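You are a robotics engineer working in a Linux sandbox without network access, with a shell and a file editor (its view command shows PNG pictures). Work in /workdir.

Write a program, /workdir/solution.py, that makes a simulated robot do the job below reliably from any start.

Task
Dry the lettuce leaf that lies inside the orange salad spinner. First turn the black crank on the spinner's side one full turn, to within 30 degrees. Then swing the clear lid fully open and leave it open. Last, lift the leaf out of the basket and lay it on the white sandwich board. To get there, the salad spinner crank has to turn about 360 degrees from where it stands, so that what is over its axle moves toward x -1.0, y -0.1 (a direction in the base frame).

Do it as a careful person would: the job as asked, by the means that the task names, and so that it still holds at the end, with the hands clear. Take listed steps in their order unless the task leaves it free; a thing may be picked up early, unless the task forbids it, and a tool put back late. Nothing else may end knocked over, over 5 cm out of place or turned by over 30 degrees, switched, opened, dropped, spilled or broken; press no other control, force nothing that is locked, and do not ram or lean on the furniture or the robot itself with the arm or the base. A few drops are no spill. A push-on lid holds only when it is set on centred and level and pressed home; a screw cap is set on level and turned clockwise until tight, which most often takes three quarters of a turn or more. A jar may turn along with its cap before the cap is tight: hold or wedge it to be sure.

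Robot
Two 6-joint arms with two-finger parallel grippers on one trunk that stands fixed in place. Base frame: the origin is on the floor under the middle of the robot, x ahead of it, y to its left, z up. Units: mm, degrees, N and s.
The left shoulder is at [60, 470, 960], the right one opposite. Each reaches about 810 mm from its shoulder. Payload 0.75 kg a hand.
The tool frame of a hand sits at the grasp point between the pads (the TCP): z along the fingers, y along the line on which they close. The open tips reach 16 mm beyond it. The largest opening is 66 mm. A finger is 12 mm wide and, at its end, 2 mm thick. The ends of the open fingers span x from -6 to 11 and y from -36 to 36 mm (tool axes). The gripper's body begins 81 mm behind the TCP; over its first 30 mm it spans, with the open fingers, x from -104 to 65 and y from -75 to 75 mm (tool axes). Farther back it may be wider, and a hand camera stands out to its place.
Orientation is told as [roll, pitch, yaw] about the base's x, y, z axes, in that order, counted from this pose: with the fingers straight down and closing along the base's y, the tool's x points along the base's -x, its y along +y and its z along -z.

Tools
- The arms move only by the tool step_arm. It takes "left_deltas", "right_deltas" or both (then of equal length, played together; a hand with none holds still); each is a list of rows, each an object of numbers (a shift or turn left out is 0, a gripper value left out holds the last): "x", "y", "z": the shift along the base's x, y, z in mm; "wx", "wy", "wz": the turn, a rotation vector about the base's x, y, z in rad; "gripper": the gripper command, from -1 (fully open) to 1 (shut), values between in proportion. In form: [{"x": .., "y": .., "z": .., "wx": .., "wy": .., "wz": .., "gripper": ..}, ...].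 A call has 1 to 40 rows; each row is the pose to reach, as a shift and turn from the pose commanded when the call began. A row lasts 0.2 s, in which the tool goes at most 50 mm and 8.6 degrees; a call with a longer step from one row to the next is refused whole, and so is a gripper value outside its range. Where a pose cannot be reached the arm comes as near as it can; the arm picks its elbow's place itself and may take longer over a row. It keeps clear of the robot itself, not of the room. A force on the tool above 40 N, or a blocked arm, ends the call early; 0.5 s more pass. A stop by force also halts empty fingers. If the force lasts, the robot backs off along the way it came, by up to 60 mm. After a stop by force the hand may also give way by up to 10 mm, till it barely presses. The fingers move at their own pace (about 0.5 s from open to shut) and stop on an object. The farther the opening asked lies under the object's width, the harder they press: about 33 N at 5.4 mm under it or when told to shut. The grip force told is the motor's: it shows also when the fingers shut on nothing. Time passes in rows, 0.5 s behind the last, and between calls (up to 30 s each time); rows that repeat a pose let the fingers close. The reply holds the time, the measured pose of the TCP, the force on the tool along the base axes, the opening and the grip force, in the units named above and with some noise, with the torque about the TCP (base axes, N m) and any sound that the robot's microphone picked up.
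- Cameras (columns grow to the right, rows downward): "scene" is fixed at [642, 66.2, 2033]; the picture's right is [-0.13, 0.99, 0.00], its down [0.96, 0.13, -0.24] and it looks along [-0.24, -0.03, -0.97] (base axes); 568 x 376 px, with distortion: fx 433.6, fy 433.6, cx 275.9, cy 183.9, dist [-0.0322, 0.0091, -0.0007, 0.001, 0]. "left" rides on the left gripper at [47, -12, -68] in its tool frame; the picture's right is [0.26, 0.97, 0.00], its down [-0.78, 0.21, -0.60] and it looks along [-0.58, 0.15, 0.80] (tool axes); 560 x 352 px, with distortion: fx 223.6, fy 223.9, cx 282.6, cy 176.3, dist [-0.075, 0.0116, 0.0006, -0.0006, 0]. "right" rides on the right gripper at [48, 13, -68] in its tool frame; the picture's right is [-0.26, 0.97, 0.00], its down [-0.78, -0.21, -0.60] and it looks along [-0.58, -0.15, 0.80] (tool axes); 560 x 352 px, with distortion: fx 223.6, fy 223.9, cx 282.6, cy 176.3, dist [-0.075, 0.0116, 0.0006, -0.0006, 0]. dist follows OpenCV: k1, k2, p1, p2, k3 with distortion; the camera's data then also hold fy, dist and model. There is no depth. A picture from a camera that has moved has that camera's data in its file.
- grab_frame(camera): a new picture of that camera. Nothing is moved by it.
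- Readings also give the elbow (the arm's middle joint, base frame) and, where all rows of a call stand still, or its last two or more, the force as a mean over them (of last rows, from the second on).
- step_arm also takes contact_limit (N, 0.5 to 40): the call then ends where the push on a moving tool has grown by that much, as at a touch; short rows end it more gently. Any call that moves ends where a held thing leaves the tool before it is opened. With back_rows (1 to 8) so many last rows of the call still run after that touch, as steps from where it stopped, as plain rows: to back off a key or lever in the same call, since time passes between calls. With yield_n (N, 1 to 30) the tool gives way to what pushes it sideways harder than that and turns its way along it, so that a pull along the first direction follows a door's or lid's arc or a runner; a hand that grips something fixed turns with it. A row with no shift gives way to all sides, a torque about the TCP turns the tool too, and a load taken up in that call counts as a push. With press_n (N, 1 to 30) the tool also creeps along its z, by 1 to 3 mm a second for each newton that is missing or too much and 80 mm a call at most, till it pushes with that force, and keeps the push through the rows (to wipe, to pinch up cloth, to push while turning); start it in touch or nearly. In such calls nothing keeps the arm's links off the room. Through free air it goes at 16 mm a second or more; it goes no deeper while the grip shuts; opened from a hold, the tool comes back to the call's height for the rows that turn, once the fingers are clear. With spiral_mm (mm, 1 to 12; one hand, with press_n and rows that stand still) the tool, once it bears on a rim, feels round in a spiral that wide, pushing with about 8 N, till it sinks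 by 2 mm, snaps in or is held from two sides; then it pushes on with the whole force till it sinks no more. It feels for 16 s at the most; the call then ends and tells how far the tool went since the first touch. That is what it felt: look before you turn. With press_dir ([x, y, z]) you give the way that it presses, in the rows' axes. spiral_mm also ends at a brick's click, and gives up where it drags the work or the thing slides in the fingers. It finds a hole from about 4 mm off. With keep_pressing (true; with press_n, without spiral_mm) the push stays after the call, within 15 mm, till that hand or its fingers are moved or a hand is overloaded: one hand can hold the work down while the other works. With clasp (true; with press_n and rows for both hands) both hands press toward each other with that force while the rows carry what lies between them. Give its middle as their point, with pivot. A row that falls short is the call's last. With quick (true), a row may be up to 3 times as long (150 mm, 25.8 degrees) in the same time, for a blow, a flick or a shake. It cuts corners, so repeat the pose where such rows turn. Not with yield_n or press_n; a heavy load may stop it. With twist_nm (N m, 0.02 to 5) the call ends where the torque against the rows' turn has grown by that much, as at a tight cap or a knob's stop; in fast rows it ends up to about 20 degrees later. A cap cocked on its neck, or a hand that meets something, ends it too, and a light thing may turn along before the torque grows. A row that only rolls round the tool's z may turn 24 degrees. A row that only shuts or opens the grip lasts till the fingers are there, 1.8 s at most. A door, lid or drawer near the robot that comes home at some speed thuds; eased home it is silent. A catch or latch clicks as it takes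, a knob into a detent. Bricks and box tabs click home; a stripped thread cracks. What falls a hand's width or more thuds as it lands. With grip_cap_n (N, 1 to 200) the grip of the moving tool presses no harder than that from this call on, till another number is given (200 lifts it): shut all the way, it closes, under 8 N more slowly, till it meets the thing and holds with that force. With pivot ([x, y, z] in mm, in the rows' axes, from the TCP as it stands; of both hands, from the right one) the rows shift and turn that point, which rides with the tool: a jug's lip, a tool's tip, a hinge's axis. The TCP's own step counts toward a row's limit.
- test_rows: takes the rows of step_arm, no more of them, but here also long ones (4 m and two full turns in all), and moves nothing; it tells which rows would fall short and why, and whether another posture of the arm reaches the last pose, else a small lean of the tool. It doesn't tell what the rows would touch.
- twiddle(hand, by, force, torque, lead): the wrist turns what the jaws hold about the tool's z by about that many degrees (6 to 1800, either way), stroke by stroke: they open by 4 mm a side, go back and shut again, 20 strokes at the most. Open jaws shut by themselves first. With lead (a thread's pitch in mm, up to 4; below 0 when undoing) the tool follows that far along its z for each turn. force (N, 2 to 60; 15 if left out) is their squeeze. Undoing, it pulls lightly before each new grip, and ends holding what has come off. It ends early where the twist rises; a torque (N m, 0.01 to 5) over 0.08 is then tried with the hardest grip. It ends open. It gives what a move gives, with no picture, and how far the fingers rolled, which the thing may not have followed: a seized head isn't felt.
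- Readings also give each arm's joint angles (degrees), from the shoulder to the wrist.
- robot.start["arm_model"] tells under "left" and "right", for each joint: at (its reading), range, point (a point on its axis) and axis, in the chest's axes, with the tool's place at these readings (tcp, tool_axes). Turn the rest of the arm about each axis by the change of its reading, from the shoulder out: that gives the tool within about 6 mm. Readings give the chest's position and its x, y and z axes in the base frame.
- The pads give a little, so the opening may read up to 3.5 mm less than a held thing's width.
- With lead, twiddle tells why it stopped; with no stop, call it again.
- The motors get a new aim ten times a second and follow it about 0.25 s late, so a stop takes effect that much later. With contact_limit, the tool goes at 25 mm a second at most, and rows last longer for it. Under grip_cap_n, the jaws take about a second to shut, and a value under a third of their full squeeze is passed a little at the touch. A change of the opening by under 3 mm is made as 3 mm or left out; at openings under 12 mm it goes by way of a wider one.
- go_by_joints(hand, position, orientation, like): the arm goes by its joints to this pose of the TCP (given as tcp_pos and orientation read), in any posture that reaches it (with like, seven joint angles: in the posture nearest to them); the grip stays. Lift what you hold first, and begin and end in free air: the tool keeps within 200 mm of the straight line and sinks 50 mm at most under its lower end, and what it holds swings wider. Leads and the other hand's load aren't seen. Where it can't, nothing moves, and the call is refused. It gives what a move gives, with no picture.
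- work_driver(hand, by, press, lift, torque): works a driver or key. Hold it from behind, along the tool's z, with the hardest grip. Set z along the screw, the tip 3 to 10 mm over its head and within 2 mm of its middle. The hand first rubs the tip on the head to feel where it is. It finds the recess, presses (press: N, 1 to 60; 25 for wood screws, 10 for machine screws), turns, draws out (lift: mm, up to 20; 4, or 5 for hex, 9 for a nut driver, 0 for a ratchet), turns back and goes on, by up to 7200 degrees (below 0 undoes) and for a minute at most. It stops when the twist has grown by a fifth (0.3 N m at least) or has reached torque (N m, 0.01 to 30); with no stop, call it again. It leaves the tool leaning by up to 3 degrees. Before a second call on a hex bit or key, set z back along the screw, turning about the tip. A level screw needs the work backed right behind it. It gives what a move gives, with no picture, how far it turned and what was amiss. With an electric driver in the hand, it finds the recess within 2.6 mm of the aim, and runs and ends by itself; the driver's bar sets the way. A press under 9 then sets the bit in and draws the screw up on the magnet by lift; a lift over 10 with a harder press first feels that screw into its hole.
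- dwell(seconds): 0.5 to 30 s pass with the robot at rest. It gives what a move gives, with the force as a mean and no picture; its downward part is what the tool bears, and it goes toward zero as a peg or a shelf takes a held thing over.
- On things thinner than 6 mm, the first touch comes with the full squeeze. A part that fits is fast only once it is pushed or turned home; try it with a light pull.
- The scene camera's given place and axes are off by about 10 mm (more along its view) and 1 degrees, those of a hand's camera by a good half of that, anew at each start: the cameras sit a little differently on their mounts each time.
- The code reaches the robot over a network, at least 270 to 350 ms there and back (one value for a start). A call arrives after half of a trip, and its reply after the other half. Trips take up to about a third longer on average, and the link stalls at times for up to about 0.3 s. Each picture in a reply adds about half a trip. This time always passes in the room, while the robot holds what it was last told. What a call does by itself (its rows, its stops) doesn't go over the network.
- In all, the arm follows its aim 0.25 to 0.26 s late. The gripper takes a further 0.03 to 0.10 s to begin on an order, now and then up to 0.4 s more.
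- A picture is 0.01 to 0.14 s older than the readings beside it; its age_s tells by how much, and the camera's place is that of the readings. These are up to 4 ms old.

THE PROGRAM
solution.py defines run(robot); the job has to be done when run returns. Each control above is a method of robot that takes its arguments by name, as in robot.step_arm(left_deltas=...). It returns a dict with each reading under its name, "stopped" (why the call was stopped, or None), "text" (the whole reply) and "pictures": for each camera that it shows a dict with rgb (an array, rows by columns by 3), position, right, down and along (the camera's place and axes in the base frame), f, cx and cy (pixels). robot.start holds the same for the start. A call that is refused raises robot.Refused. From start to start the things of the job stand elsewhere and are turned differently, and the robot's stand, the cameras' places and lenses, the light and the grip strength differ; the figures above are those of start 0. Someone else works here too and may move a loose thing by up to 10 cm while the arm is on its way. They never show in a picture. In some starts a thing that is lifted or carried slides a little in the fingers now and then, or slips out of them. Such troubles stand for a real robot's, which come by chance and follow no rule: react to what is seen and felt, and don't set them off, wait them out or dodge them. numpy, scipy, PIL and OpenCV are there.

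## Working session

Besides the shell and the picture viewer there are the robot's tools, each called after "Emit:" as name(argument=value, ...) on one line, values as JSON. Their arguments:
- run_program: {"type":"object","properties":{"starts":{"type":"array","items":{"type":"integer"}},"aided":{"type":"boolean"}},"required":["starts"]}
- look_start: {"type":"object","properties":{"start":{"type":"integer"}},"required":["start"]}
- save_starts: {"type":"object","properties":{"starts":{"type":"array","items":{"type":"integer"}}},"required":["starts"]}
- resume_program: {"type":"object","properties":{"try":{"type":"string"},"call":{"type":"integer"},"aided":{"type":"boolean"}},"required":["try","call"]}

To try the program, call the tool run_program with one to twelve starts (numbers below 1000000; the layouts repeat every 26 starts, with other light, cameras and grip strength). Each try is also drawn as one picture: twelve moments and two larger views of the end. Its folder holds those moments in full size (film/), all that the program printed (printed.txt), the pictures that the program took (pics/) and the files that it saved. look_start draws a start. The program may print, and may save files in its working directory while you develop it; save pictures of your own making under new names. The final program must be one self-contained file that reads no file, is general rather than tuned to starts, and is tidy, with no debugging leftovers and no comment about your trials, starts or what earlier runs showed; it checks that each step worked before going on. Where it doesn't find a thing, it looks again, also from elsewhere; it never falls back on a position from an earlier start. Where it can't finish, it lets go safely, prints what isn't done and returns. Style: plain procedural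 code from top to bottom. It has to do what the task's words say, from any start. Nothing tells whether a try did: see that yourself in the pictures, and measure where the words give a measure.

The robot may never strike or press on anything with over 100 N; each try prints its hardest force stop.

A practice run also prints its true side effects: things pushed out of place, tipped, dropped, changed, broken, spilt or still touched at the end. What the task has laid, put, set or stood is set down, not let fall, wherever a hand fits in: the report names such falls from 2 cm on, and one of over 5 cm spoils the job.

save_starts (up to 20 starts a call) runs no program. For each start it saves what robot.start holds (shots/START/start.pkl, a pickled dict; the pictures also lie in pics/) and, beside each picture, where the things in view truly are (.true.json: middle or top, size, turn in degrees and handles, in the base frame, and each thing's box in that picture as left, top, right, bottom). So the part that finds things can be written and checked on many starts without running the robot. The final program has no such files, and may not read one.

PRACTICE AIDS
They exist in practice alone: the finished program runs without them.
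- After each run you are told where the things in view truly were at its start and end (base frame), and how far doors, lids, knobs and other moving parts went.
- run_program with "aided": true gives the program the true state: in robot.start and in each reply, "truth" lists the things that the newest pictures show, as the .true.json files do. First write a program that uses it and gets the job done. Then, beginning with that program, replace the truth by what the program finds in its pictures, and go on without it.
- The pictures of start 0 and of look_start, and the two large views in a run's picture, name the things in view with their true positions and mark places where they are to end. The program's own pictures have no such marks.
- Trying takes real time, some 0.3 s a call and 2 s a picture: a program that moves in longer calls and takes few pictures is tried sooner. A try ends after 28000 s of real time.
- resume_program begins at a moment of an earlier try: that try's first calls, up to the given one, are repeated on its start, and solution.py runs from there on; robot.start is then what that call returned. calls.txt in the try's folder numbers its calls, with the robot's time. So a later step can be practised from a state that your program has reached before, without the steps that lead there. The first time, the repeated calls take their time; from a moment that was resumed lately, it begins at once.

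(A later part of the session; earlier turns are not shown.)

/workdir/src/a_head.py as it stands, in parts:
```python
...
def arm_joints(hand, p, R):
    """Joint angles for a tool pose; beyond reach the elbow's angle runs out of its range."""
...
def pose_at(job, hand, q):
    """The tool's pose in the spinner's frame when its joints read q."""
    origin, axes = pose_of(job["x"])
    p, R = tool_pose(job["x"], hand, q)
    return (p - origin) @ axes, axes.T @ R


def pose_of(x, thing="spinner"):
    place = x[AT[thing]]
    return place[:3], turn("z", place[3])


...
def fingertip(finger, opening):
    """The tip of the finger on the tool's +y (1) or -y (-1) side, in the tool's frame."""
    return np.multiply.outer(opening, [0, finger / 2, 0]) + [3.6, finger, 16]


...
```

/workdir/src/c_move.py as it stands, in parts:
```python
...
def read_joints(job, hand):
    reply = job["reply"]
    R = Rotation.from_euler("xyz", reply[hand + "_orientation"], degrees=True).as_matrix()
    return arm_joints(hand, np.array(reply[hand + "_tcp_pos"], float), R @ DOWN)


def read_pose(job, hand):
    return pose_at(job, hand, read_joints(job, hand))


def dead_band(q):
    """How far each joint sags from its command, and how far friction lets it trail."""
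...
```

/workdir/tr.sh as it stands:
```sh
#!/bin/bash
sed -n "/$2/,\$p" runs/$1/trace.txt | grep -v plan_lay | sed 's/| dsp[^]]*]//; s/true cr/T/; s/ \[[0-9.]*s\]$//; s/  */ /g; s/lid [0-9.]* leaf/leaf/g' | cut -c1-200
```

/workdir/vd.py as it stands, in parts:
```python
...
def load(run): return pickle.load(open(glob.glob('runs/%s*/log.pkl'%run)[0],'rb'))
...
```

Emit:
run_program(starts=[34,5,66,16,25,10,2,86], aided=true)

```text
start 34: the program ran to its end; ended at 281 s after 127 calls; force stops 0; side effects: none; picture: runs/021_start34/film.png
truly, at the start (base frame, mm): salad spinner crank middle [418.0, 751.0, 947.0], turned to -0.0 degrees (shut 0.0, open 360.0); salad spinner lid middle [254.0, 881.0, 939.0], turned to -0.0 degrees (shut 0.0, open 100.0); lettuce leaf middle [298.0, 849.0, 789.0], turned 51.0 degrees; board top [531.0, 687.0, 770.0], turned -129.0 degrees
truly, at the end (base frame, mm): salad spinner crank middle [418.0, 750.0, 947.0], turned to 360.1 degrees (shut 0.0, open 360.0); salad spinner lid middle [372.0, 1025.0, 1104.0], turned to 99.7 degrees (shut 0.0, open 100.0); lettuce leaf middle [506.0, 650.0, 777.0], turned -162.0 degrees; board top [531.0, 687.0, 770.0], turned -129.0 degrees
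truly, parts that move: salad spinner crank turns from 0 (shut) to 360 (open) degrees: -0 at the start, -0.7 to 360.1 on the way, 360.1 at the end; salad spinner lid turns from 0 (shut) to 100 (open) degrees: -0 at the start, -0 to 99.7 on the way, 99.7 at the end; salad spinner basket turns from 0 (shut) to 360 (open) degrees: -0 at the start, -3.5 to 1800.4 on the way, 1800.3 at the end
#91 t189 plan_pick(0) -> None   [0.0s]
#91 t189 plan_pick(0) -> None   [0.0s]
#91 t189 plan_pick(0) -> None   [0.0s]
#91 t189 plan_pick(0) -> None   [0.0s]
#91 t189 plan_pick(0) -> None   [0.0s]
#91 t189 plan_pick(0) -> None   [0.0s]
#91 t189 plan_pick(0) -> None   [0.0s]
#100 t215 nudge_leaf(left) -> None   [1.0s]
#103 t222 find_leaf(scene) -> False  cr 359.6 lid 100.6 leaf [  0.2 -47.6  30.1  79.8] | dsp [ 4.4 -0.8 -1.3  
Done.

start 5: the program ran to its end; ended at 244 s after 108 calls; force stops 0; side effects: none; picture: runs/021_start5/film.png
truly, at the start (base frame, mm): salad spinner crank middle [405.0, -820.0, 946.0], turned to -0.0 degrees (shut 0.0, open 360.0); salad spinner lid middle [421.0, -612.0, 938.0], turned to -0.0 degrees (shut 0.0, open 100.0); lettuce leaf middle [419.0, -667.0, 788.0], turned -5.0 degrees; board top [500.0, -948.0, 769.0], turned 174.0 degrees; tomato middle [285.0, -388.0, 784.0], turned -5.0 degrees; salad spinner basket middle [425.0, -612.0, 814.0], turned to -0.0 degrees (shut 0.0, open 360.0); salad spinner middle [436.0, -626.0, 852.0], turned -95.0 degrees
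truly, at the end (base frame, mm): salad spinner crank middle [405.0, -820.0, 946.0], turned to 359.1 degrees (shut 0.0, open 360.0); salad spinner lid middle [606.0, -630.0, 1103.0], turned to 99.0 degrees (shut 0.0, open 100.0); lettuce leaf middle [426.0, -961.0, 776.0], turned 88.0 degrees; board top [500.0, -948.0, 769.0], turned 174.0 degrees; tomato middle [285.0, -388.0, 784.0], turned -5.0 degrees; salad spinner basket middle [424.0, -612.0, 814.0], turned to 1795.7 degrees (shut 0.0, open 360.0); salad spinner middle [436.0, -626.0, 852.0], turned -96.0 degrees
truly, parts that move: salad spinner crank turns from 0 (shut) to 360 (open) degrees: -0 at the start, -0 to 359.3 on the way, 359.1 at the end; salad spinner lid turns from 0 (shut) to 100 (open) degrees: -0 at the start, -0 to 99 on the way, 99 at the end; salad spinner basket turns from 0 (shut) to 360 (open) degrees: -0 at the start, -0 to 1796.3 on the way, 1795.7 at the end
#86 t188 find_leaf(scene) -> False  cr 358.6 lid 100.2 | dsp [-0.1  3.8  0.7 -0. ] true cr 359.3 lid 99.0 [0.1
Done.

start 66: the program ran to its end; ended at 252 s after 122 calls; force stops 0; side effects: none; picture: runs/021_start66/film.png
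truly, at the start (base frame, mm): salad spinner crank middle [599.0, 593.0, 947.0], turned to -0.0 degrees (shut 0.0, open 360.0); salad spinner lid middle [434.0, 720.0, 939.0], turned to -0.0 degrees (shut 0.0, open 100.0); lettuce leaf middle [479.0, 689.0, 789.0], turned 51.0 degrees; board top [678.0, 505.0, 770.0], turned 51.0 degrees; salad spinner middle [453.0, 725.0, 853.0], turned -39.0 degrees; salad spinner basket middle [436.0, 723.0, 815.0], turned to -0.0 degrees (shut 0.0, open 360.0)
truly, at the end (base frame, mm): salad spinner crank middle [597.0, 589.0, 947.0], turned to 359.4 degrees (shut 0.0, open 360.0); salad spinner lid middle [551.0, 863.0, 1104.0], turned to 99.1 degrees (shut 0.0, open 100.0); lettuce leaf middle [676.0, 493.0, 777.0], turned 143.0 degrees; board top [678.0, 505.0, 770.0], turned 51.0 degrees; salad spinner middle [453.0, 723.0, 853.0], turned -39.0 degrees; salad spinner basket middle [435.0, 721.0, 815.0], turned to 1796.8 degrees (shut 0.0, open 360.0)
truly, parts that move: salad spinner crank turns from 0 (shut) to 360 (open) degrees: -0 at the start, -0 to 359.4 on the way, 359.4 at the end; salad spinner lid turns from 0 (shut) to 100 (open) degrees: -0 at the start, -0 to 99.1 on the way, 99.1 at the end; salad spinner basket turns from 0 (shut) to 360 (open) degrees: -0 at the start, -0 to 1797.1 on the way, 1796.8 at the end
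#96 t196 find_leaf(scene) -> False  cr 359.3 lid 100.0 | dsp [-4.2 -6.6  0.  -0.8] true cr 359.4 lid 99.1 [0.1
Done.

start 16: the program ran to its end; ended at 247 s after 119 calls; force stops 0; side effects: none; picture: runs/021_start16/film.png
truly, at the start (base frame, mm): salad spinner crank middle [472.0, 152.0, 932.0], turned to -0.0 degrees (shut 0.0, open 360.0); salad spinner lid middle [453.0, 360.0, 924.0], turned to -0.0 degrees (shut 0.0, open 100.0); lettuce leaf middle [460.0, 306.0, 774.0], turned 4.0 degrees; board top [460.0, 35.0, 755.0], turned 4.0 degrees; tomato middle [281.0, 558.0, 769.0], turned 4.0 degrees; salad spinner basket middle [456.0, 361.0, 800.0], turned to -0.0 degrees (shut 0.0, open 360.0); salad spinner middle [469.0, 349.0, 838.0], turned -86.0 degrees
truly, at the end (base frame, mm): salad spinner crank middle [469.0, 152.0, 932.0], turned to 360.5 degrees (shut 0.0, open 360.0); salad spinner lid middle [638.0, 373.0, 1089.0], turned to 99.1 degrees (shut 0.0, open 100.0); lettuce leaf middle [454.0, 31.0, 762.0], turned 81.0 degrees; board top [460.0, 35.0, 755.0], turned 4.0 degrees; tomato middle [281.0, 558.0, 769.0], turned 4.0 degrees; salad spinner basket middle [455.0, 360.0, 800.0], turned to 1802.4 degrees (shut 0.0, open 360.0); salad spinner middle [468.0, 349.0, 838.0], turned -86.0 degrees
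truly, parts that move: salad spinner crank turns from 0 (shut) to 360 (open) degrees: -0 at the start, -0 to 360.5 on the way, 360.5 at the end; salad spinner lid turns from 0 (shut) to 100 (open) degrees: -0 at the start, -0 to 99.1 on the way, 99.1 at the end; salad spinner basket turns from 0 (shut) to 360 (open) degrees: -0 at the start, -0 to 1802.5 on the way, 1802.4 at the end
#87 t182 find_leaf(scene) -> False  cr 360.4 lid 100.2 | dsp [-6.2 -3.9 -0.4 -0.1] true cr 360.5 lid 99.1 [0.1
Done.

start 25: the program ran to its end; ended at 246 s after 105 calls; force stops 0; side effects: none; picture: runs/021_start25/film.png
truly, at the start (base frame, mm): salad spinner crank middle [493.0, -521.0, 948.0], turned to -0.0 degrees (shut 0.0, open 360.0); salad spinner lid middle [494.0, -312.0, 940.0], turned to -0.0 degrees (shut 0.0, open 100.0); lettuce leaf middle [496.0, -367.0, 790.0], turned -1.0 degrees; board top [471.0, -637.0, 771.0], turned -1.0 degrees; salad spinner middle [509.0, -325.0, 854.0], turned -91.0 degrees; salad spinner basket middle [497.0, -312.0, 816.0], turned to -0.0 degrees (shut 0.0, open 360.0)
truly, at the end (base frame, mm): salad spinner crank middle [495.0, -522.0, 948.0], turned to 358.0 degrees (shut 0.0, open 360.0); salad spinner lid middle [679.0, -316.0, 1105.0], turned to 99.0 degrees (shut 0.0, open 100.0); lettuce leaf middle [470.0, -636.0, 778.0], turned 148.0 degrees; board top [471.0, -637.0, 771.0], turned -1.0 degrees; salad spinner middle [509.0, -325.0, 854.0], turned -91.0 degrees; salad spinner basket middle [497.0, -313.0, 816.0], turned to 1789.9 degrees (shut 0.0, open 360.0)
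truly, parts that move: salad spinner crank turns from 0 (shut) to 360 (open) degrees: -0 at the start, -0 to 358 on the way, 358 at the end; salad spinner lid turns from 0 (shut) to 100 (open) degrees: -0 at the start, -0 to 99 on the way, 99 at the end; salad spinner basket turns from 0 (shut) to 360 (open) degrees: -0 at the start, -0 to 1790.1 on the way, 1789.9 at the end
Done.

start 10: the program ran to its end; ended at 224 s after 97 calls; force stops 0; side effects: none; picture: runs/021_start10/film.png
truly, at the start (base frame, mm): salad spinner crank middle [473.0, -354.0, 939.0], turned to -0.0 degrees (shut 0.0, open 360.0); salad spinner lid middle [473.0, -145.0, 931.0], turned to -0.0 degrees (shut 0.0, open 100.0); lettuce leaf middle [475.0, -200.0, 781.0], turned -1.0 degrees; board top [451.0, -470.0, 762.0], turned -1.0 degrees; sandwich board middle [451.0, -470.0, 756.0], turned -1.0 degrees
truly, at the end (base frame, mm): salad spinner crank middle [474.0, -354.0, 939.0], turned to 358.7 degrees (shut 0.0, open 360.0); salad spinner lid middle [660.0, -148.0, 1095.0], turned to 99.6 degrees (shut 0.0, open 100.0); lettuce leaf middle [448.0, -481.0, 769.0], turned 161.0 degrees; board top [451.0, -470.0, 762.0], turned -1.0 degrees; sandwich board middle [451.0, -470.0, 756.0], turned -1.0 degrees
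truly, parts that move: salad spinner crank turns from 0 (shut) to 360 (open) degrees: -0 at the start, -0 to 358.8 on the way, 358.7 at the end; salad spinner lid turns from 0 (shut) to 100 (open) degrees: -0 at the start, -0 to 99.6 on the way, 99.6 at the end; salad spinner basket turns from 0 (shut) to 360 (open) degrees: -0 at the start, -0 to 1794.2 on the way, 1793.4 at the end
Done.

start 2: the program ran to its end; ended at 260 s after 120 calls; force stops 0; side effects: none; picture: runs/021_start2/film.png
truly, at the start (base frame, mm): salad spinner crank middle [473.0, -59.0, 932.0], turned to -0.0 degrees (shut 0.0, open 360.0); salad spinner lid middle [480.0, 150.0, 924.0], turned to -0.0 degrees (shut 0.0, open 100.0); lettuce leaf middle [481.0, 95.0, 774.0], turned -3.0 degrees; board top [469.0, -171.0, 755.0], turned 177.0 degrees; tomato middle [333.0, 367.0, 769.0], turned -3.0 degrees
truly, at the end (base frame, mm): salad spinner crank middle [475.0, -60.0, 932.0], turned to 357.9 degrees (shut 0.0, open 360.0); salad spinner lid middle [667.0, 140.0, 1088.0], turned to 99.8 degrees (shut 0.0, open 100.0); lettuce leaf middle [371.0, -131.0, 762.0], turned 31.0 degrees; board top [469.0, -171.0, 755.0], turned 177.0 degrees; tomato middle [333.0, 367.0, 769.0], turned -3.0 degrees
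truly, parts that move: salad spinner crank turns from 0 (shut) to 360 (open) degrees: -0 at the start, -0 to 357.9 on the way, 357.9 at the end; salad spinner lid turns from 0 (shut) to 100 (open) degrees: -0 at the start, -0 to 99.8 on the way, 99.8 at the end; salad spinner basket turns from 0 (shut) to 360 (open) degrees: -0 at the start, -0 to 1789.5 on the way, 1789.5 at the end
Done.

start 86: the program ran to its end; ended at 316 s after 134 calls; force stops 0; side effects: none; picture: runs/021_start86/film.png
truly, at the start (base frame, mm): salad spinner crank middle [460.0, -104.0, 938.0], turned to -0.0 degrees (shut 0.0, open 360.0); salad spinner lid middle [435.0, 104.0, 929.0], turned to -0.0 degrees (shut 0.0, open 100.0); lettuce leaf middle [444.0, 50.0, 780.0], turned 6.0 degrees; board top [494.0, -229.0, 761.0], turned -174.0 degrees; tomato middle [258.0, 297.0, 775.0], turned 6.0 degrees
truly, at the end (base frame, mm): salad spinner crank middle [462.0, -104.0, 938.0], turned to 358.3 degrees (shut 0.0, open 360.0); salad spinner lid middle [622.0, 123.0, 1094.0], turned to 100.0 degrees (shut 0.0, open 100.0); lettuce leaf middle [511.0, -237.0, 768.0], turned -23.0 degrees; board top [494.0, -229.0, 761.0], turned -174.0 degrees; tomato middle [258.0, 297.0, 775.0], turned 6.0 degrees
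truly, parts that move: salad spinner crank turns from 0 (shut) to 360 (open) degrees: -0 at the start, -0 to 358.3 on the way, 358.3 at the end; salad spinner lid turns from 0 (shut) to 100 (open) degrees: -0 at the start, -0 to 100 on the way, 100 at the end; salad spinner basket turns from 0 (shut) to 360 (open) degrees: -0 at the start, -0 to 1791.6 on the way, 1791.3 at the end
#85 t193 straddle_leaf(left) -> False   [0.7s]
#87 t200 pick_leaf(left) -> False   [1.1s]
#117 t278 track(right) -> None  cr 357.8 lid 100.0 leaf [-102.8 -241.1   18.   138.3] | dsp [ 7.3  0.8 -0.8 -0
Done.
```

```bash
cd /workdir && ./tr.sh 021_start86 open_lid | grep -v -e travel -e reach_top | cut -c1-170; for s in 34 5 66 16 25 10 2 86; do echo $s $(grep plan_stroke runs/021_start$s/trace.txt | sed 's/.*-> //; s/\[.*//' | tr '\n' '|'); done; grep -h calibrate runs/02[01]*/trace.txt
```

```text
#71 t166 open_lid() -> True 
 #72 t168 set_grip(left,58.0) -> 57.4 at [167.3 126.3 456.4] F [18.4, -4.4, 0.6]
 #73 t169 set_grip(left,66.0) -> 65.9 at [167.3 126.6 456.2] F [18.4, -4.7, 0.3]
 #75 t174 track(scene) -> knob 8/16 stem 2/6 hing 13/15 gear 5/11 hand 24/24 open 54/57 cr 357.9 lid 100.0 T 357.8 lid 100.0
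 #75 t174 find_board(scene) -> True [ 21.5 -336.8 11. 0.2]
 #75 t174 find_leaf(scene) -> True cr 357.9 leaf [-10.1 -52.9 30. 79.6] T 357.8 leaf [-10.6 -53.2 30. 78.9 0. ]
 #75 t174 locate_leaf() -> True 
 #75 t174 plan_pick(0) -> 73.05 left [ 12. 180. 30.] 
 #77 t182 track(scene) -> knob 8/16 stem 2/6 hing 10/14 gear 5/11 hand 23/23 open 44/46 cr 357.8 leaf [-10.1 -52.9 30. 79.6] T 357.8 leaf [-10.6 -53.2 30. 78.9 0. ]
 #78 t182 track(left) -> hand 3/13 open 50/50 cr 357.8 leaf [-10.1 -52.9 30. 79.6] T 357.8 leaf [-10.6 -53.2 30. 78.9 0. ]
 #79 t184 glide(left) -> True at [ 1.6 8. 228.1] F [-3.2, 3.1, 3.0]
 #80 t188 glide(left) -> True at [ -7.6 -36. 71.5] F [-14.0, 11.9, 2.6]
 #81 t188 find_leaf(left) -> True cr 357.8 leaf [-10.7 -54.4 30.2 79.3] T 357.8 leaf [-10.6 -53.2 30. 78.9 0. ]
 #82 t190 glide(left,3) -> True at [ -7.1 -38.1 59.9] F [-13.5, 11.8, 4.2]
 #83 t190 find_leaf(left) -> True cr 357.8 leaf [-10.9 -54.1 30.1 79.2] T 357.8 leaf [-10.6 -53.2 30. 78.9 0. ]
 #84 t193 glide(left,3) -> True at [ -3.1 -41.5 54.2] F [-7.5, 5.8, 11.6]
 #85 t193 find_leaf(left) -> True cr 357.8 leaf [ -8.5 -54. 30.1 81.9] T 358.3 leaf [ -7.6 -53.5 29. 81.9 0. ]
 #85 t193 straddle_leaf(left) -> False 
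 #86 t195 glide(left,5) -> True at [ -3.7 -41.7 70.9] F [-4.4, 1.6, -9.6]
 #87 t200 glide(left,9) -> True at [ 1.6 8.7 228.2] F [0.3, -1.9, -8.5]
 #87 t200 pick_leaf(left) -> False 
 #89 t206 track(scene) -> knob 8/16 stem 2/6 hing 12/13 gear 4/12 hand 23/23 open 58/60 cr 357.8 leaf [ -8.4 -54.1 30.1 82. ] T 358.3 leaf [ -8.6 -53.4 30. 80.9 0. ]
 #89 t206 find_board(scene) -> True [ 22. -337.4 10.9 0.3]
 #89 t206 find_leaf(scene) -> True cr 357.8 leaf [ -7.4 -52.6 30. 81.9] T 358.3 leaf [ -8.6 -53.4 30. 80.9 0. ]
 #89 t206 locate_leaf() -> True 
 #89 t206 plan_pick(1) -> 73.47 left [ 12. 180. 30.] 
 #91 t214 track(scene) -> knob 8/16 stem 2/6 hing 11/13 gear 4/12 hand 23/23 open 46/48 cr 357.8 leaf [ -7.4 -52.6 30. 81.9] T 358.3 leaf [ -8.6 -53.4 30. 80.9 0. ]
 #92 t214 track(left) -> hand 2/14 open 50/50 cr 357.8 leaf [ -7.4 -52.6 30. 81.9] T 358.3 leaf [ -8.6 -53.4 30. 80.9 0. ]
 #93 t216 glide(left) -> True at [ 4.4 8.3 227.9] F [-5.2, 4.2, 3.3]
 #94 t220 glide(left) -> True at [ -5.6 -35.9 70.9] F [-14.1, 11.4, 3.5]
 #95 t220 find_leaf(left) -> True cr 357.8 leaf [ -8.9 -54.6 30.2 81.3] T 358.3 leaf [ -8.6 -53.4 30. 80.9 0. ]
 #96 t222 glide(left,3) -> True at [ -6.5 -38.1 59.3] F [-13.7, 12.8, 5.2]
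 #97 t222 find_leaf(left) -> True cr 357.8 leaf [ -8.5 -54. 30.2 82. ] T 358.3 leaf [ -8.6 -53.4 30. 80.9 0. ]
 #98 t225 glide(left,3) -> True at [ -5.8 -37.5 42.2] F [3.8, -2.7, 4.4]
 #99 t225 find_leaf(left) -> True cr 357.8 leaf [ -9. -53.8 30.1 81. ] T 358.3 leaf [ -8.6 -53.4 30. 80.9 0. ]
 #99 t225 straddle_leaf(left) -> True 
 #100 t227 set_grip(left,0) -> 57.7 at [ -6. -36.4 41. ] F [-1.8, 1.3, 2.9]
 #101 t229 glide(left,5) -> True at [ -5.5 -36. 71.4] F [-3.5, 2.3, -9.9]
 #102 t234 glide(left,9) -> True at [ 3.7 9.6 227.6] F [-3.7, 0.3, -9.0]
 #102 t234 pick_leaf(left) -> True 
 #104 t242 find_board(scene) -> True [ 21.9 -336.5 11. 0.2]
 #105 t248 glide(left,5) -> True at [-119.2 -228.1 30.1] F [-7.0, 22.0, 8.7]
 #106 t249 set_grip(left,66.0) -> 65.9 at [-118.7 -228.3 30.3] F [-5.4, 21.4, 7.6]
 #107 t252 glide(left,8) -> True at [-132.1 -215.5 104.3] F [7.0, -21.4, -7.2]
 #107 t252 lay_leaf(left) -> True 
 #109 t259 track(scene) -> knob 9/16 stem 2/6 hing 12/13 gear 4/12 hand 23/23 open 57/59 cr 357.8 leaf [ -9. -53.8 30.1 81. ] T 358.3 leaf [-104. -240.3 18. 137.9 0. ]
 #109 t259 find_board(scene) -> True [ 21.9 -336.4 11. 0.2]
 #109 t259 find_leaf(scene) -> True cr 357.8 leaf [-102.7 -241.5 18. 138.5] T 358.3 leaf [-104. -240.3 18. 137.9 0. ]
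 #109 t259 locate_leaf() -> True 
 #109 t259 plan_pick(2) -> 131.62 right [ 0. 180. 0.] 
 #110 t266 overlook(right,300,50,0) -> True 
 #111 t266 track(scene) -> knob 11/16 stem 2/6 hing 14/15 gear 7/12 hand 18/18 open 57/58 cr 357.8 leaf [-102.7 -241.5 18. 138.5] T 358.3 leaf [-104. -240.3 18. 137.9 0. 
 #112 t266 track(right) -> knob 0/11 stem 0/3 hing 11/17 gear 6/12 hand 51/51 open 41/45 cr 357.8 leaf [-102.7 -241.4 18. 138.5] T 358.3 leaf [-104. -240.3 18. 137.9 0. ]
 #112 t266 survey(right) -> True 
 #114 t271 track(scene) -> knob 8/16 stem 2/6 hing 12/13 gear 5/12 hand 23/23 open 58/60 cr 357.8 leaf [-102.7 -241.4 18. 138.5] T 358.3 leaf [-104. -240.3 18. 137.9 0. ]
 #114 t271 find_board(scene) -> True [ 21.9 -336.1 10.9 0.2]
 #114 t271 find_leaf(scene) -> True cr 357.8 leaf [-102.9 -241.1 18. 138.3] T 358.3 leaf [-104. -240.3 18. 137.9 0. ]
 #114 t271 locate_leaf() -> True 
 #114 t271 plan_pick(3) -> 138.66 right [ 0. 180. 0.] 
 #116 t278 track(scene) -> knob 11/16 stem 2/5 hing 13/14 gear 3/12 hand 24/24 open 54/59 cr 357.8 leaf [-102.8 -241.1 18. 138.3] T 358.3 leaf [-104. -240.3 18. 137.9 0. 
 #117 t278 track(right) -> None cr 357.8 leaf [-102.8 -241.1 18. 138.3] T 358.3 leaf [-104. -240.3 18. 137.9 0. ]
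 #118 t281 glide(right) -> True at [ -99.4 -242.3 88.1] F [-1.8, -3.5, 4.4]
 #119 t282 glide(right) -> True at [-100.1 -243.1 58.7] F [3.5, 2.6, 6.6]
 #120 t282 find_leaf(right) -> True cr 357.8 leaf [-102.3 -242.2 18.1 138.2] T 358.3 leaf [-104. -240.3 18. 137.9 0. ]
 #121 t285 glide(right,3) -> True at [ -99.6 -244.2 46.8] F [2.2, 4.2, 5.4]
 #122 t285 find_leaf(right) -> True cr 357.8 leaf [-101.9 -241.9 18.1 138.1] T 358.3 leaf [-104. -240.3 18. 137.9 0. ]
 #123 t288 glide(right,3) -> True at [ -98.6 -244. 30.2] F [2.5, 2.9, 5.4]
 #124 t288 find_leaf(right) -> True cr 357.8 leaf [-102.3 -241.8 18.2 138.8] T 358.3 leaf [-104. -240.3 18. 137.9 0. ]
 #124 t288 straddle_leaf(right) -> True 
 #125 t290 set_grip(right,0) -> 57.4 at [ -98.4 -244.1 29.2] F [-6.1, -5.4, 3.5]
 #126 t292 glide(right,5) -> True at [ -98.1 -244. 56.7] F [-1.6, -0.2, -9.1]
 #127 t294 glide(right,9) -> True at [ -99.7 -242.9 86.4] F [0.0, -2.6, -9.6]
 #127 t294 pick_leaf(right) -> True 
 #129 t301 find_board(scene) -> True [ 22.1 -337. 11. 0.2]
 #130 t307 glide(right,5) -> True at [ 36.7 -350.5 30. ] F [5.4, 2.0, 5.4]
 #131 t308 set_grip(right,66.0) -> 65.9 at [ 36.3 -350.6 28. ] F [-7.8, -4.3, 3.3]
 #132 t311 glide(right,8) -> True at [ 36.7 -351. 109.3] F [-0.2, -1.1, -9.5]
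 #132 t311 lay_leaf(right) -> True 
 #134 t316 track(scene) -> knob 8/16 stem 2/6 hing 11/13 gear 4/12 hand 23/23 open 59/60 cr 357.8 leaf [-102.3 -241.8 18.2 138.8] T 358.3 leaf [ 36.6 -345.8 18. 60.9 0. ]
 #134 t316 find_board(scene) -> True [ 22.3 -336. 11. 0.3]
 #134 t316 find_leaf(scene) -> True cr 357.8 leaf [ 39.6 -345.4 18. 61.5] T 358.3 leaf [ 36.6 -345.8 18. 60.9 0. ]
 #134 t316 locate_leaf() -> True 
#134 t316 move_leaf() -> True 
Done.
34 left 1.0 90.0 |left 1.0 100.0 |left 1.0 79.09 |left 1.0 90.43 |left 1.0 93.64 |
5 right 1.0 100.0 |right 1.0 90.0 |right 1.0 83.32 |right 1.0 88.35 |right 1.0 107.88 |
66 left 0.75 110.0 |left 1.0 90.0 |left 1.0 67.75 |left 0.75 102.68 |left 1.0 99.17 |left 1.0 9.89 |
16 left 0.75 100.0 |left 1.0 70.0 |left 1.0 80.46 |left 0.75 104.84 |left 1.0 110.55 |
25 right 1.0 100.0 |right 1.0 100.0 |right 1.0 79.23 |right 1.0 91.18 |right 1.0 95.06 |
10 right 1.0 120.0 |right 1.0 120.0 |right 1.0 120.85 |right 1.0 122.38 |
2 right 1.0 120.0 |right 1.0 120.0 |right 1.0 109.58 |right 1.0 67.05 |right 1.0 69.91 |
86 right 1.0 120.0 |right 1.0 120.0 |right 1.0 121.0 |right 1.0 121.87 |
#11 t27 calibrate_cameras() -> True   [1.3s]
#11 t27 calibrate_cameras() -> True   [1.3s]
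#11 t28 calibrate_cameras() -> True   [1.3s]
#11 t27 calibrate_cameras() -> True   [1.3s]
#11 t27 calibrate_cameras() -> True   [1.3s]
#12 t28 calibrate_cameras() -> True   [1.3s]
#11 t27 calibrate_cameras() -> True   [1.3s]
#11 t27 calibrate_cameras() -> True   [1.3s]
#11 t28 calibrate_cameras() -> True   [1.3s]
#11 t27 calibrate_cameras() -> True   [1.4s]
#11 t27 calibrate_cameras() -> True   [1.3s]
#11 t27 calibrate_cameras() -> True   [1.2s]
```

View /workdir/runs/021_start86/film.png

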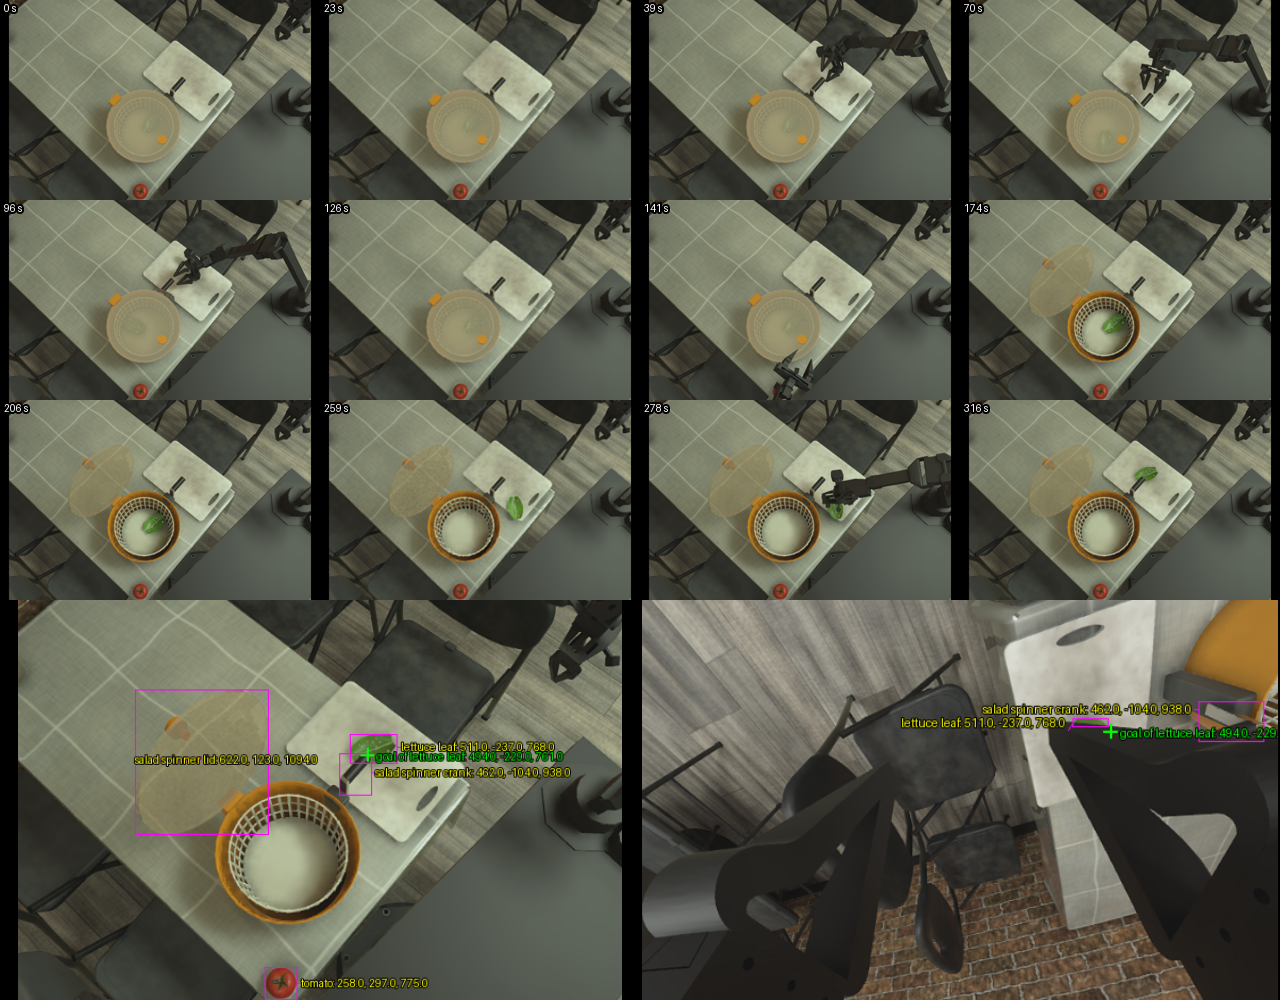

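```bash
cd /workdir && cat > s1.py <<'E'
exec(open('vd.py').read())
import re
for run in sys.argv[1:]:
  for d in sorted(glob.glob('runs/%s*'%run)):
    run=d[5:];L=pickle.load(open(d+'/log.pkl','rb'));tr=open(d+'/trace.txt').read();o=[]
    for m in re.finditer(r'#(\d+) t\d+ (find_leaf\((left|right)\) -> True|straddle_leaf\(\w+\) -> (\w+))',tr):
        k=int(m[1])
        if m[4]: o.append(m[4][0]+'\n      ');continue
        nx=[e[3] for e in L[k+1:] if e[3]]
        if not nx: continue
        job=dict(nx[0],reply=L[k][1]);p,R=read_pose(job,m[3]);o_,A=pose_of(job['x'],'leaf')
        t=(p+R@fingertip(0,0)-o_)@A
        if t[2]>60: continue
        y=R[:,1]@A;y*=np.sign(y[1])
        o.append('y%+.1f z%.1f (%.0f,%.0f) |'%(t[1],t[2]+7,np.degrees(y[0]),np.degrees(y[2])))
    print(run,' '.join(o).strip())
E
python3 s1.py 020 021
```

```text
020_start0 y-0.6 z32.1 (-0,0) | y+1.1 z21.4 (0,0) | y+0.1 z3.4 (-0,0) | T
       y-0.8 z30.0 (-0,0) | y+0.8 z19.2 (-0,0) | y+0.5 z2.8 (0,0) | T
020_start14 y-4.2 z33.1 (1,-0) | y-2.2 z21.9 (1,0) | y-2.2 z22.2 (-1,0) | y-2.1 z22.0 (-0,-0) | y-2.1 z21.9 (-1,-0) | y+1.7 z21.5 (1,0) | y-2.1 z4.5 (-0,-0) | T
020_start34 
020_start5 
021_start10 y-1.0 z29.7 (-0,-0) | y+0.5 z18.8 (1,0) | y+0.7 z1.8 (2,0) | T
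021_start16 y-2.4 z32.0 (0,0) | y-1.5 z22.0 (-0,0) | y-2.2 z22.1 (0,0) | y-2.4 z22.3 (0,-0) | y-1.9 z21.1 (1,0) | y-0.7 z21.1 (0,0) | y+1.1 z6.7 (-0,0) | T
021_start2 y+4.3 z30.3 (1,-1) | y+4.8 z19.9 (0,-0) | y+4.1 z19.7 (1,-0) | y+2.5 z20.2 (0,-0) | y+2.3 z20.0 (-0,-0) | y+2.1 z19.8 (-0,-1) | y+2.4 z19.6 (0,-0) | y+1.2 z19.8 (-1,-0) | y+2.3 z4.3 (-0,-1) | T
021_start25 y-0.0 z30.5 (-2,0) | y-0.7 z19.8 (1,0) | y+1.0 z2.4 (0,0) | T
021_start34 y+16.3 z34.4 (-50,25) | y-0.6 z33.4 (-1,-1) | y-0.9 z21.6 (1,-0) | y-0.5 z3.5 (-2,-1) | T
021_start5 y+1.8 z30.8 (-1,0) | y-1.6 z20.1 (2,-0) | y-2.1 z4.0 (1,-0) | T
021_start66 y+1.2 z32.6 (-1,1) | y+2.2 z22.4 (2,1) | y+1.5 z21.6 (-0,0) | y+0.6 z4.4 (-1,0) | T
021_start86 y+0.3 z32.2 (-0,-0) | y-0.8 z21.0 (-0,-0) | y-3.6 z15.4 (2,-1) | F
       y-0.6 z31.5 (-1,-0) | y+0.3 z20.2 (1,-0) | y-0.8 z3.4 (-1,-0) | T
       y-0.7 z31.4 (-0,-0) | y+0.1 z19.5 (-0,-0) | y-0.8 z2.8 (1,-0) | T
```

```bash
cd /workdir && cat > s2.py <<'E'
exec(open('vd.py').read())
import re
np.set_printoptions(precision=2,floatmode='fixed',sign=' ')
for run in sys.argv[1:]:
    d='runs/'+run;L=pickle.load(open(d+'/log.pkl','rb'));tr=open(d+'/trace.txt').read();print(run);q0=None
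    for m in re.finditer(r'#(\d+) t\d+ find_leaf\((left|right)\) -> True',tr):
        k=int(m[1]);h=m[2]
        nx=[e[3] for e in L[k+1:] if e[3]]
        job=dict(nx[0],reply=L[k][1]);p,R=read_pose(job,h);o_,A=pose_of(job['x'],'leaf')
        t=(p+R@fingertip(0,0)-o_)@A
        if t[2]>60: continue
        q=read_joints(job,h);c=arm_joints(h,*L[k][3]['command'][h]);sag,fr=dead_band(q)
        if q0 is None:
            q0=q;l0=o_;J=[((lambda p,R:p+R@fingertip(0,0))(*pose_at(job,h,q+e))-o_)@A[:,1]-t[1] for e in np.eye(6)];print('q',q,'fr',fr,'dy/dq',np.array(J))
        print(k,'y%+.1f z%.1f leafy %+.1f'%(t[1],t[2]+7,(o_-l0)@A[:,1]),'dq',q-q0,'cmd-q+sag',c-q+sag)
E
python3 s2.py 021_start2 020_start14 021_start16 021_start86
```

```text
021_start2
q [-30.38  42.18  78.92 -36.59  54.39  90.52] fr [ 0.15  1.26  0.45  0.15  0.30  0.15] dy/dq [-4.44  2.75  5.74  0.04  3.76 -0.06]
93 y+4.3 z30.3 leafy +0.0 dq [ 0.00  0.00  0.00  0.00  0.00  0.00] cmd-q+sag [-0.09  2.16 -1.56 -0.05  1.31 -0.58]
95 y+4.8 z19.9 leafy -0.3 dq [-0.03  1.22 -0.07 -0.64 -0.75  0.23] cmd-q+sag [ 0.05  2.02 -2.18  0.10  1.21 -0.92]
97 y+4.1 z19.7 leafy -0.7 dq [-0.06  1.23 -0.21 -0.21 -0.80 -0.04] cmd-q+sag [ 0.20  2.07 -2.22  0.02  1.40 -0.72]
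99 y+2.5 z20.2 leafy -0.6 dq [-0.07  1.31 -0.35 -0.59 -1.08 -0.53] cmd-q+sag [ 0.23  1.71 -1.56 -0.03  1.03 -0.81]
101 y+2.3 z20.0 leafy -0.1 dq [-0.06  1.32 -0.31 -0.73 -1.10 -0.42] cmd-q+sag [ 0.22  1.67 -1.51  0.39  0.97 -0.97]
103 y+2.1 z19.8 leafy -0.6 dq [-0.04  1.31 -0.30 -0.60 -1.25 -0.22] cmd-q+sag [ 0.25  1.84 -1.87  0.35  1.67 -0.62]
105 y+2.4 z19.6 leafy -0.7 dq [-0.08  1.37 -0.47 -0.30 -0.97 -0.66] cmd-q+sag [ 0.25  1.78 -1.71  0.05  1.26 -0.44]
107 y+1.2 z19.8 leafy -0.1 dq [-0.04  1.32 -0.41 -0.44 -1.22 -0.62] cmd-q+sag [ 0.21  1.64 -1.42 -0.21  1.13 -0.76]
109 y+2.3 z4.3 leafy +0.0 dq [-0.09  2.91 -0.06 -1.33 -2.68  1.16] cmd-q+sag [ 0.30  2.10 -2.09 -0.03  1.34 -0.17]
020_start14
q [-35.06  43.58  75.10 -33.67  48.73  80.02] fr [ 0.15  1.28  0.45  0.15  0.30  0.15] dy/dq [-6.52  2.38  4.95 -0.65  3.69 -0.06]
86 y-4.2 z33.1 leafy +0.0 dq [ 0.00  0.00  0.00  0.00  0.00  0.00] cmd-q+sag [-0.44  0.83  0.48  0.50 -0.76 -0.50]
88 y-2.2 z21.9 leafy -0.1 dq [-0.54  1.11  0.28 -0.52 -1.66 -0.32] cmd-q+sag [-0.30  0.80  1.37  0.25 -0.78 -0.37]
90 y-2.2 z22.2 leafy +0.0 dq [-0.56  0.81  0.67 -0.21 -1.95 -0.94] cmd-q+sag [-0.28 -1.62  1.30  0.21 -0.86 -0.04]
92 y-2.1 z22.0 leafy +0.2 dq [-0.55  0.78  0.81 -0.42 -2.05 -0.23] cmd-q+sag [-0.20 -1.48  0.91  0.41 -0.31  0.07]
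94 y-2.1 z21.9 leafy +0.4 dq [-0.55  0.78  0.81 -0.42 -2.05 -0.23] cmd-q+sag [-0.24 -1.50  0.91  0.42 -0.34 -0.30]
96 y+1.7 z21.5 leafy +0.1 dq [-0.56  0.80  0.78 -0.41 -1.04  0.28] cmd-q+sag [-0.15 -1.34  0.56  0.39 -0.20  0.12]
98 y-2.1 z4.5 leafy +0.5 dq [-0.57  2.67  0.95 -1.56 -3.68  1.46] cmd-q+sag [-0.19  0.91  1.06  0.15 -0.41 -0.15]
021_start16
q [ -9.01  24.87 112.40 -39.88  42.49 114.07] fr [ 0.15  1.07  0.45  0.15  0.30  0.15] dy/dq [ 3.37 -2.78 -6.95 -0.79 -3.56  0.06]
96 y-2.4 z32.0 leafy +0.0 dq [ 0.00  0.00  0.00  0.00  0.00  0.00] cmd-q+sag [ 0.22  1.30 -0.95  0.04  0.02 -0.31]
98 y-1.5 z22.0 leafy -0.3 dq [ 0.02  1.49 -0.10 -0.77 -0.95  1.29] cmd-q+sag [ 0.27  1.43 -0.82 -0.35 -0.19  0.08]
100 y-2.2 z22.1 leafy -0.3 dq [ 0.12  1.55 -0.11 -1.10 -0.60  2.06] cmd-q+sag [ 0.19  1.43 -0.97  0.16  0.36 -0.45]
102 y-2.4 z22.3 leafy -0.4 dq [ 0.12  1.66 -0.37 -0.91 -0.14  1.95] cmd-q+sag [ 0.19  1.34 -0.76  0.30 -0.03 -0.59]
104 y-1.9 z21.1 leafy +0.0 dq [ 0.13  1.71 -0.35 -0.53 -0.54  1.55] cmd-q+sag [ 0.21  1.25 -0.73 -0.10 -0.22 -0.15]
106 y-0.7 z21.1 leafy +0.1 dq [ 0.12  1.70 -0.34 -0.73 -0.89  1.34] cmd-q+sag [ 0.11  1.19 -0.60 -0.41 -0.20 -0.27]
108 y+1.1 z6.7 leafy -0.3 dq [ 0.21  3.90 -0.37 -2.79 -2.49  4.26] cmd-q+sag [ 0.10  1.49 -0.59 -0.21 -0.20 -0.09]
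021_start86
q [-39.10  39.95  81.76 -32.51  47.82  79.37] fr [ 0.15  1.25  0.45  0.15  0.30  0.15] dy/dq [-6.46  2.35  5.12 -0.57  3.70 -0.06]
81 y+0.3 z32.2 leafy +0.0 dq [ 0.00  0.00  0.00  0.00  0.00  0.00] cmd-q+sag [-0.14  1.44 -0.81  0.39 -0.03 -0.50]
83 y-0.8 z21.0 leafy +0.3 dq [-0.23  1.44 -0.35 -0.35 -1.16  0.56] cmd-q+sag [-0.04  1.36 -0.70 -0.26  0.34  0.29]
85 y-3.6 z15.4 leafy -2.1 dq [ 0.01  2.63 -0.96 -2.22 -2.16  2.19] cmd-q+sag [ 0.03  2.05  0.06  0.38 -0.21  0.49]
95 y-0.6 z31.5 leafy -1.8 dq [-0.14 -0.14  0.35  0.50 -1.25 -2.42] cmd-q+sag [-0.08  1.31 -0.61  0.08 -0.15 -0.07]
97 y+0.3 z20.2 leafy -2.1 dq [-0.40  1.26  0.08  0.04 -2.12 -1.36] cmd-q+sag [-0.01  1.24 -0.51 -0.54 -0.02  0.47]
99 y-0.8 z3.4 leafy -1.5 dq [-0.31  3.01  0.60 -1.73 -4.29  0.41] cmd-q+sag [ 0.17  1.14  0.41 -0.06  0.01 -0.10]
120 y-0.7 z31.4 leafy +201.0 dq [86.59 -8.70 13.61 29.01  7.31  4.42] cmd-q+sag [ 0.14  1.29  0.45 -0.23 -0.33  0.19]
122 y+0.1 z19.5 leafy +200.6 dq [86.46 -7.46 14.09 28.94  5.48  4.42] cmd-q+sag [-0.18  1.27  0.30 -0.17 -0.06  0.17]
124 y-0.8 z2.8 leafy +201.4 dq [86.46 -5.34 14.06 28.82  3.49  4.39] cmd-q+sag [-0.16  1.20  0.41 -0.05 -0.27  0.23]
```

```bash
cd /workdir && cat > s3.py <<'E'
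exec(open('vd.py').read())
import re
np.set_printoptions(precision=0)
for run in sys.argv[1:]:
  for d in sorted(glob.glob('runs/%s*'%run)):
    L=pickle.load(open(d+'/log.pkl','rb'));tr=open(d+'/trace.txt').read()
    for m in re.finditer(r'#(\d+) t\d+ pick_leaf\((left|right)\) -> True',tr):
        k=int(m[1]);h=m[2]
        job=dict([e[3] for e in L[k+1:] if e[3]][0],reply=L[k][1]);p,R=read_pose(job,h);A=pose_of(job['x'])[1]
        rows=L[k+1][2][h+'_deltas'];P=p+np.array([[r['x'],r['y'],r['z']] for r in rows])@A
        up=[np.degrees(np.arccos(Rotation.from_rotvec([r['wx'],r['wy'],r['wz']]).as_matrix()[2,2].clip(-1,1))) for r in rows]
        print(d[5:],h,len(rows),p,'->',' '.join(str(v) for v in P[len(P)//4::len(P)//4+1]),P[-1],'minx %.0f maxz %.0f tilt %.0f'%(P[:,0].min(),P[:,2].max(),max(up)))
E
python3 s3.py 020 021 | sed 's/\. */ /g; s/\[ */[/g'
```

```text
020_start0 left 17 [-11 4 229 ] -> [-46 -147 366 ] [-91 -208 350 ] [-127 -225 157 ] [-146 -218 85 ] minx -146 maxz 439 tilt 47
020_start0 right 11 [-119 -241 87 ] -> [-135 -341 94 ] [-131 -387 92 ] [-69 -358 93 ] [-31 -341 93 ] minx -156 maxz 101 tilt 11
020_start14 left 22 [3 7 227 ] -> [-11 -133 319 ] [-70 -215 321 ] [-118 -240 171 ] [-159 -244 84 ] minx -159 maxz 411 tilt 21
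021_start10 right 40 [-10 12 224 ] -> [92 -170 319 ] [99 -322 360 ] [65 -375 224 ] [10 -374 123 ] minx 3 maxz 364 tilt 54
021_start16 left 27 [-31 13 229 ] -> [65 -139 300 ] [43 -336 413 ] [-17 -410 298 ] [-63 -338 102 ] minx -63 maxz 463 tilt 77
021_start2 left 19 [35 10 227 ] -> [-15 -115 301 ] [-112 -220 401 ] [-106 -257 229 ] [-121 -262 84 ] minx -121 maxz 401 tilt 33
021_start25 right 40 [-14 7 229 ] -> [32 -148 268 ] [19 -311 318 ] [-20 -375 195 ] [-46 -345 92 ] minx -46 maxz 343 tilt 64
021_start34 left 34 [-20 24 230 ] -> [69 -125 316 ] [82 -283 366 ] [30 -341 194 ] [-31 -362 99 ] minx -31 maxz 416 tilt 17
021_start5 right 32 [-1 13 228 ] -> [-56 -111 429 ] [-37 -216 426 ] [-8 -407 277 ] [0 -347 93 ] minx -121 maxz 506 tilt 44
021_start66 left 26 [2 10 228 ] -> [9 -154 252 ] [-59 -321 299 ] [-62 -355 190 ] [-51 -341 95 ] minx -92 maxz 315 tilt 33
021_start86 left 35 [4 10 228 ] -> [13 -29 216 ] [-116 -190 260 ] [-283 -279 288 ] [-126 -216 89 ] minx -321 maxz 363 tilt 32
021_start86 right 28 [-100 -243 86 ] -> [-142 -345 81 ] [-131 -392 83 ] [55 -376 110 ] [34 -351 111 ] minx -187 maxz 126 tilt 26
```

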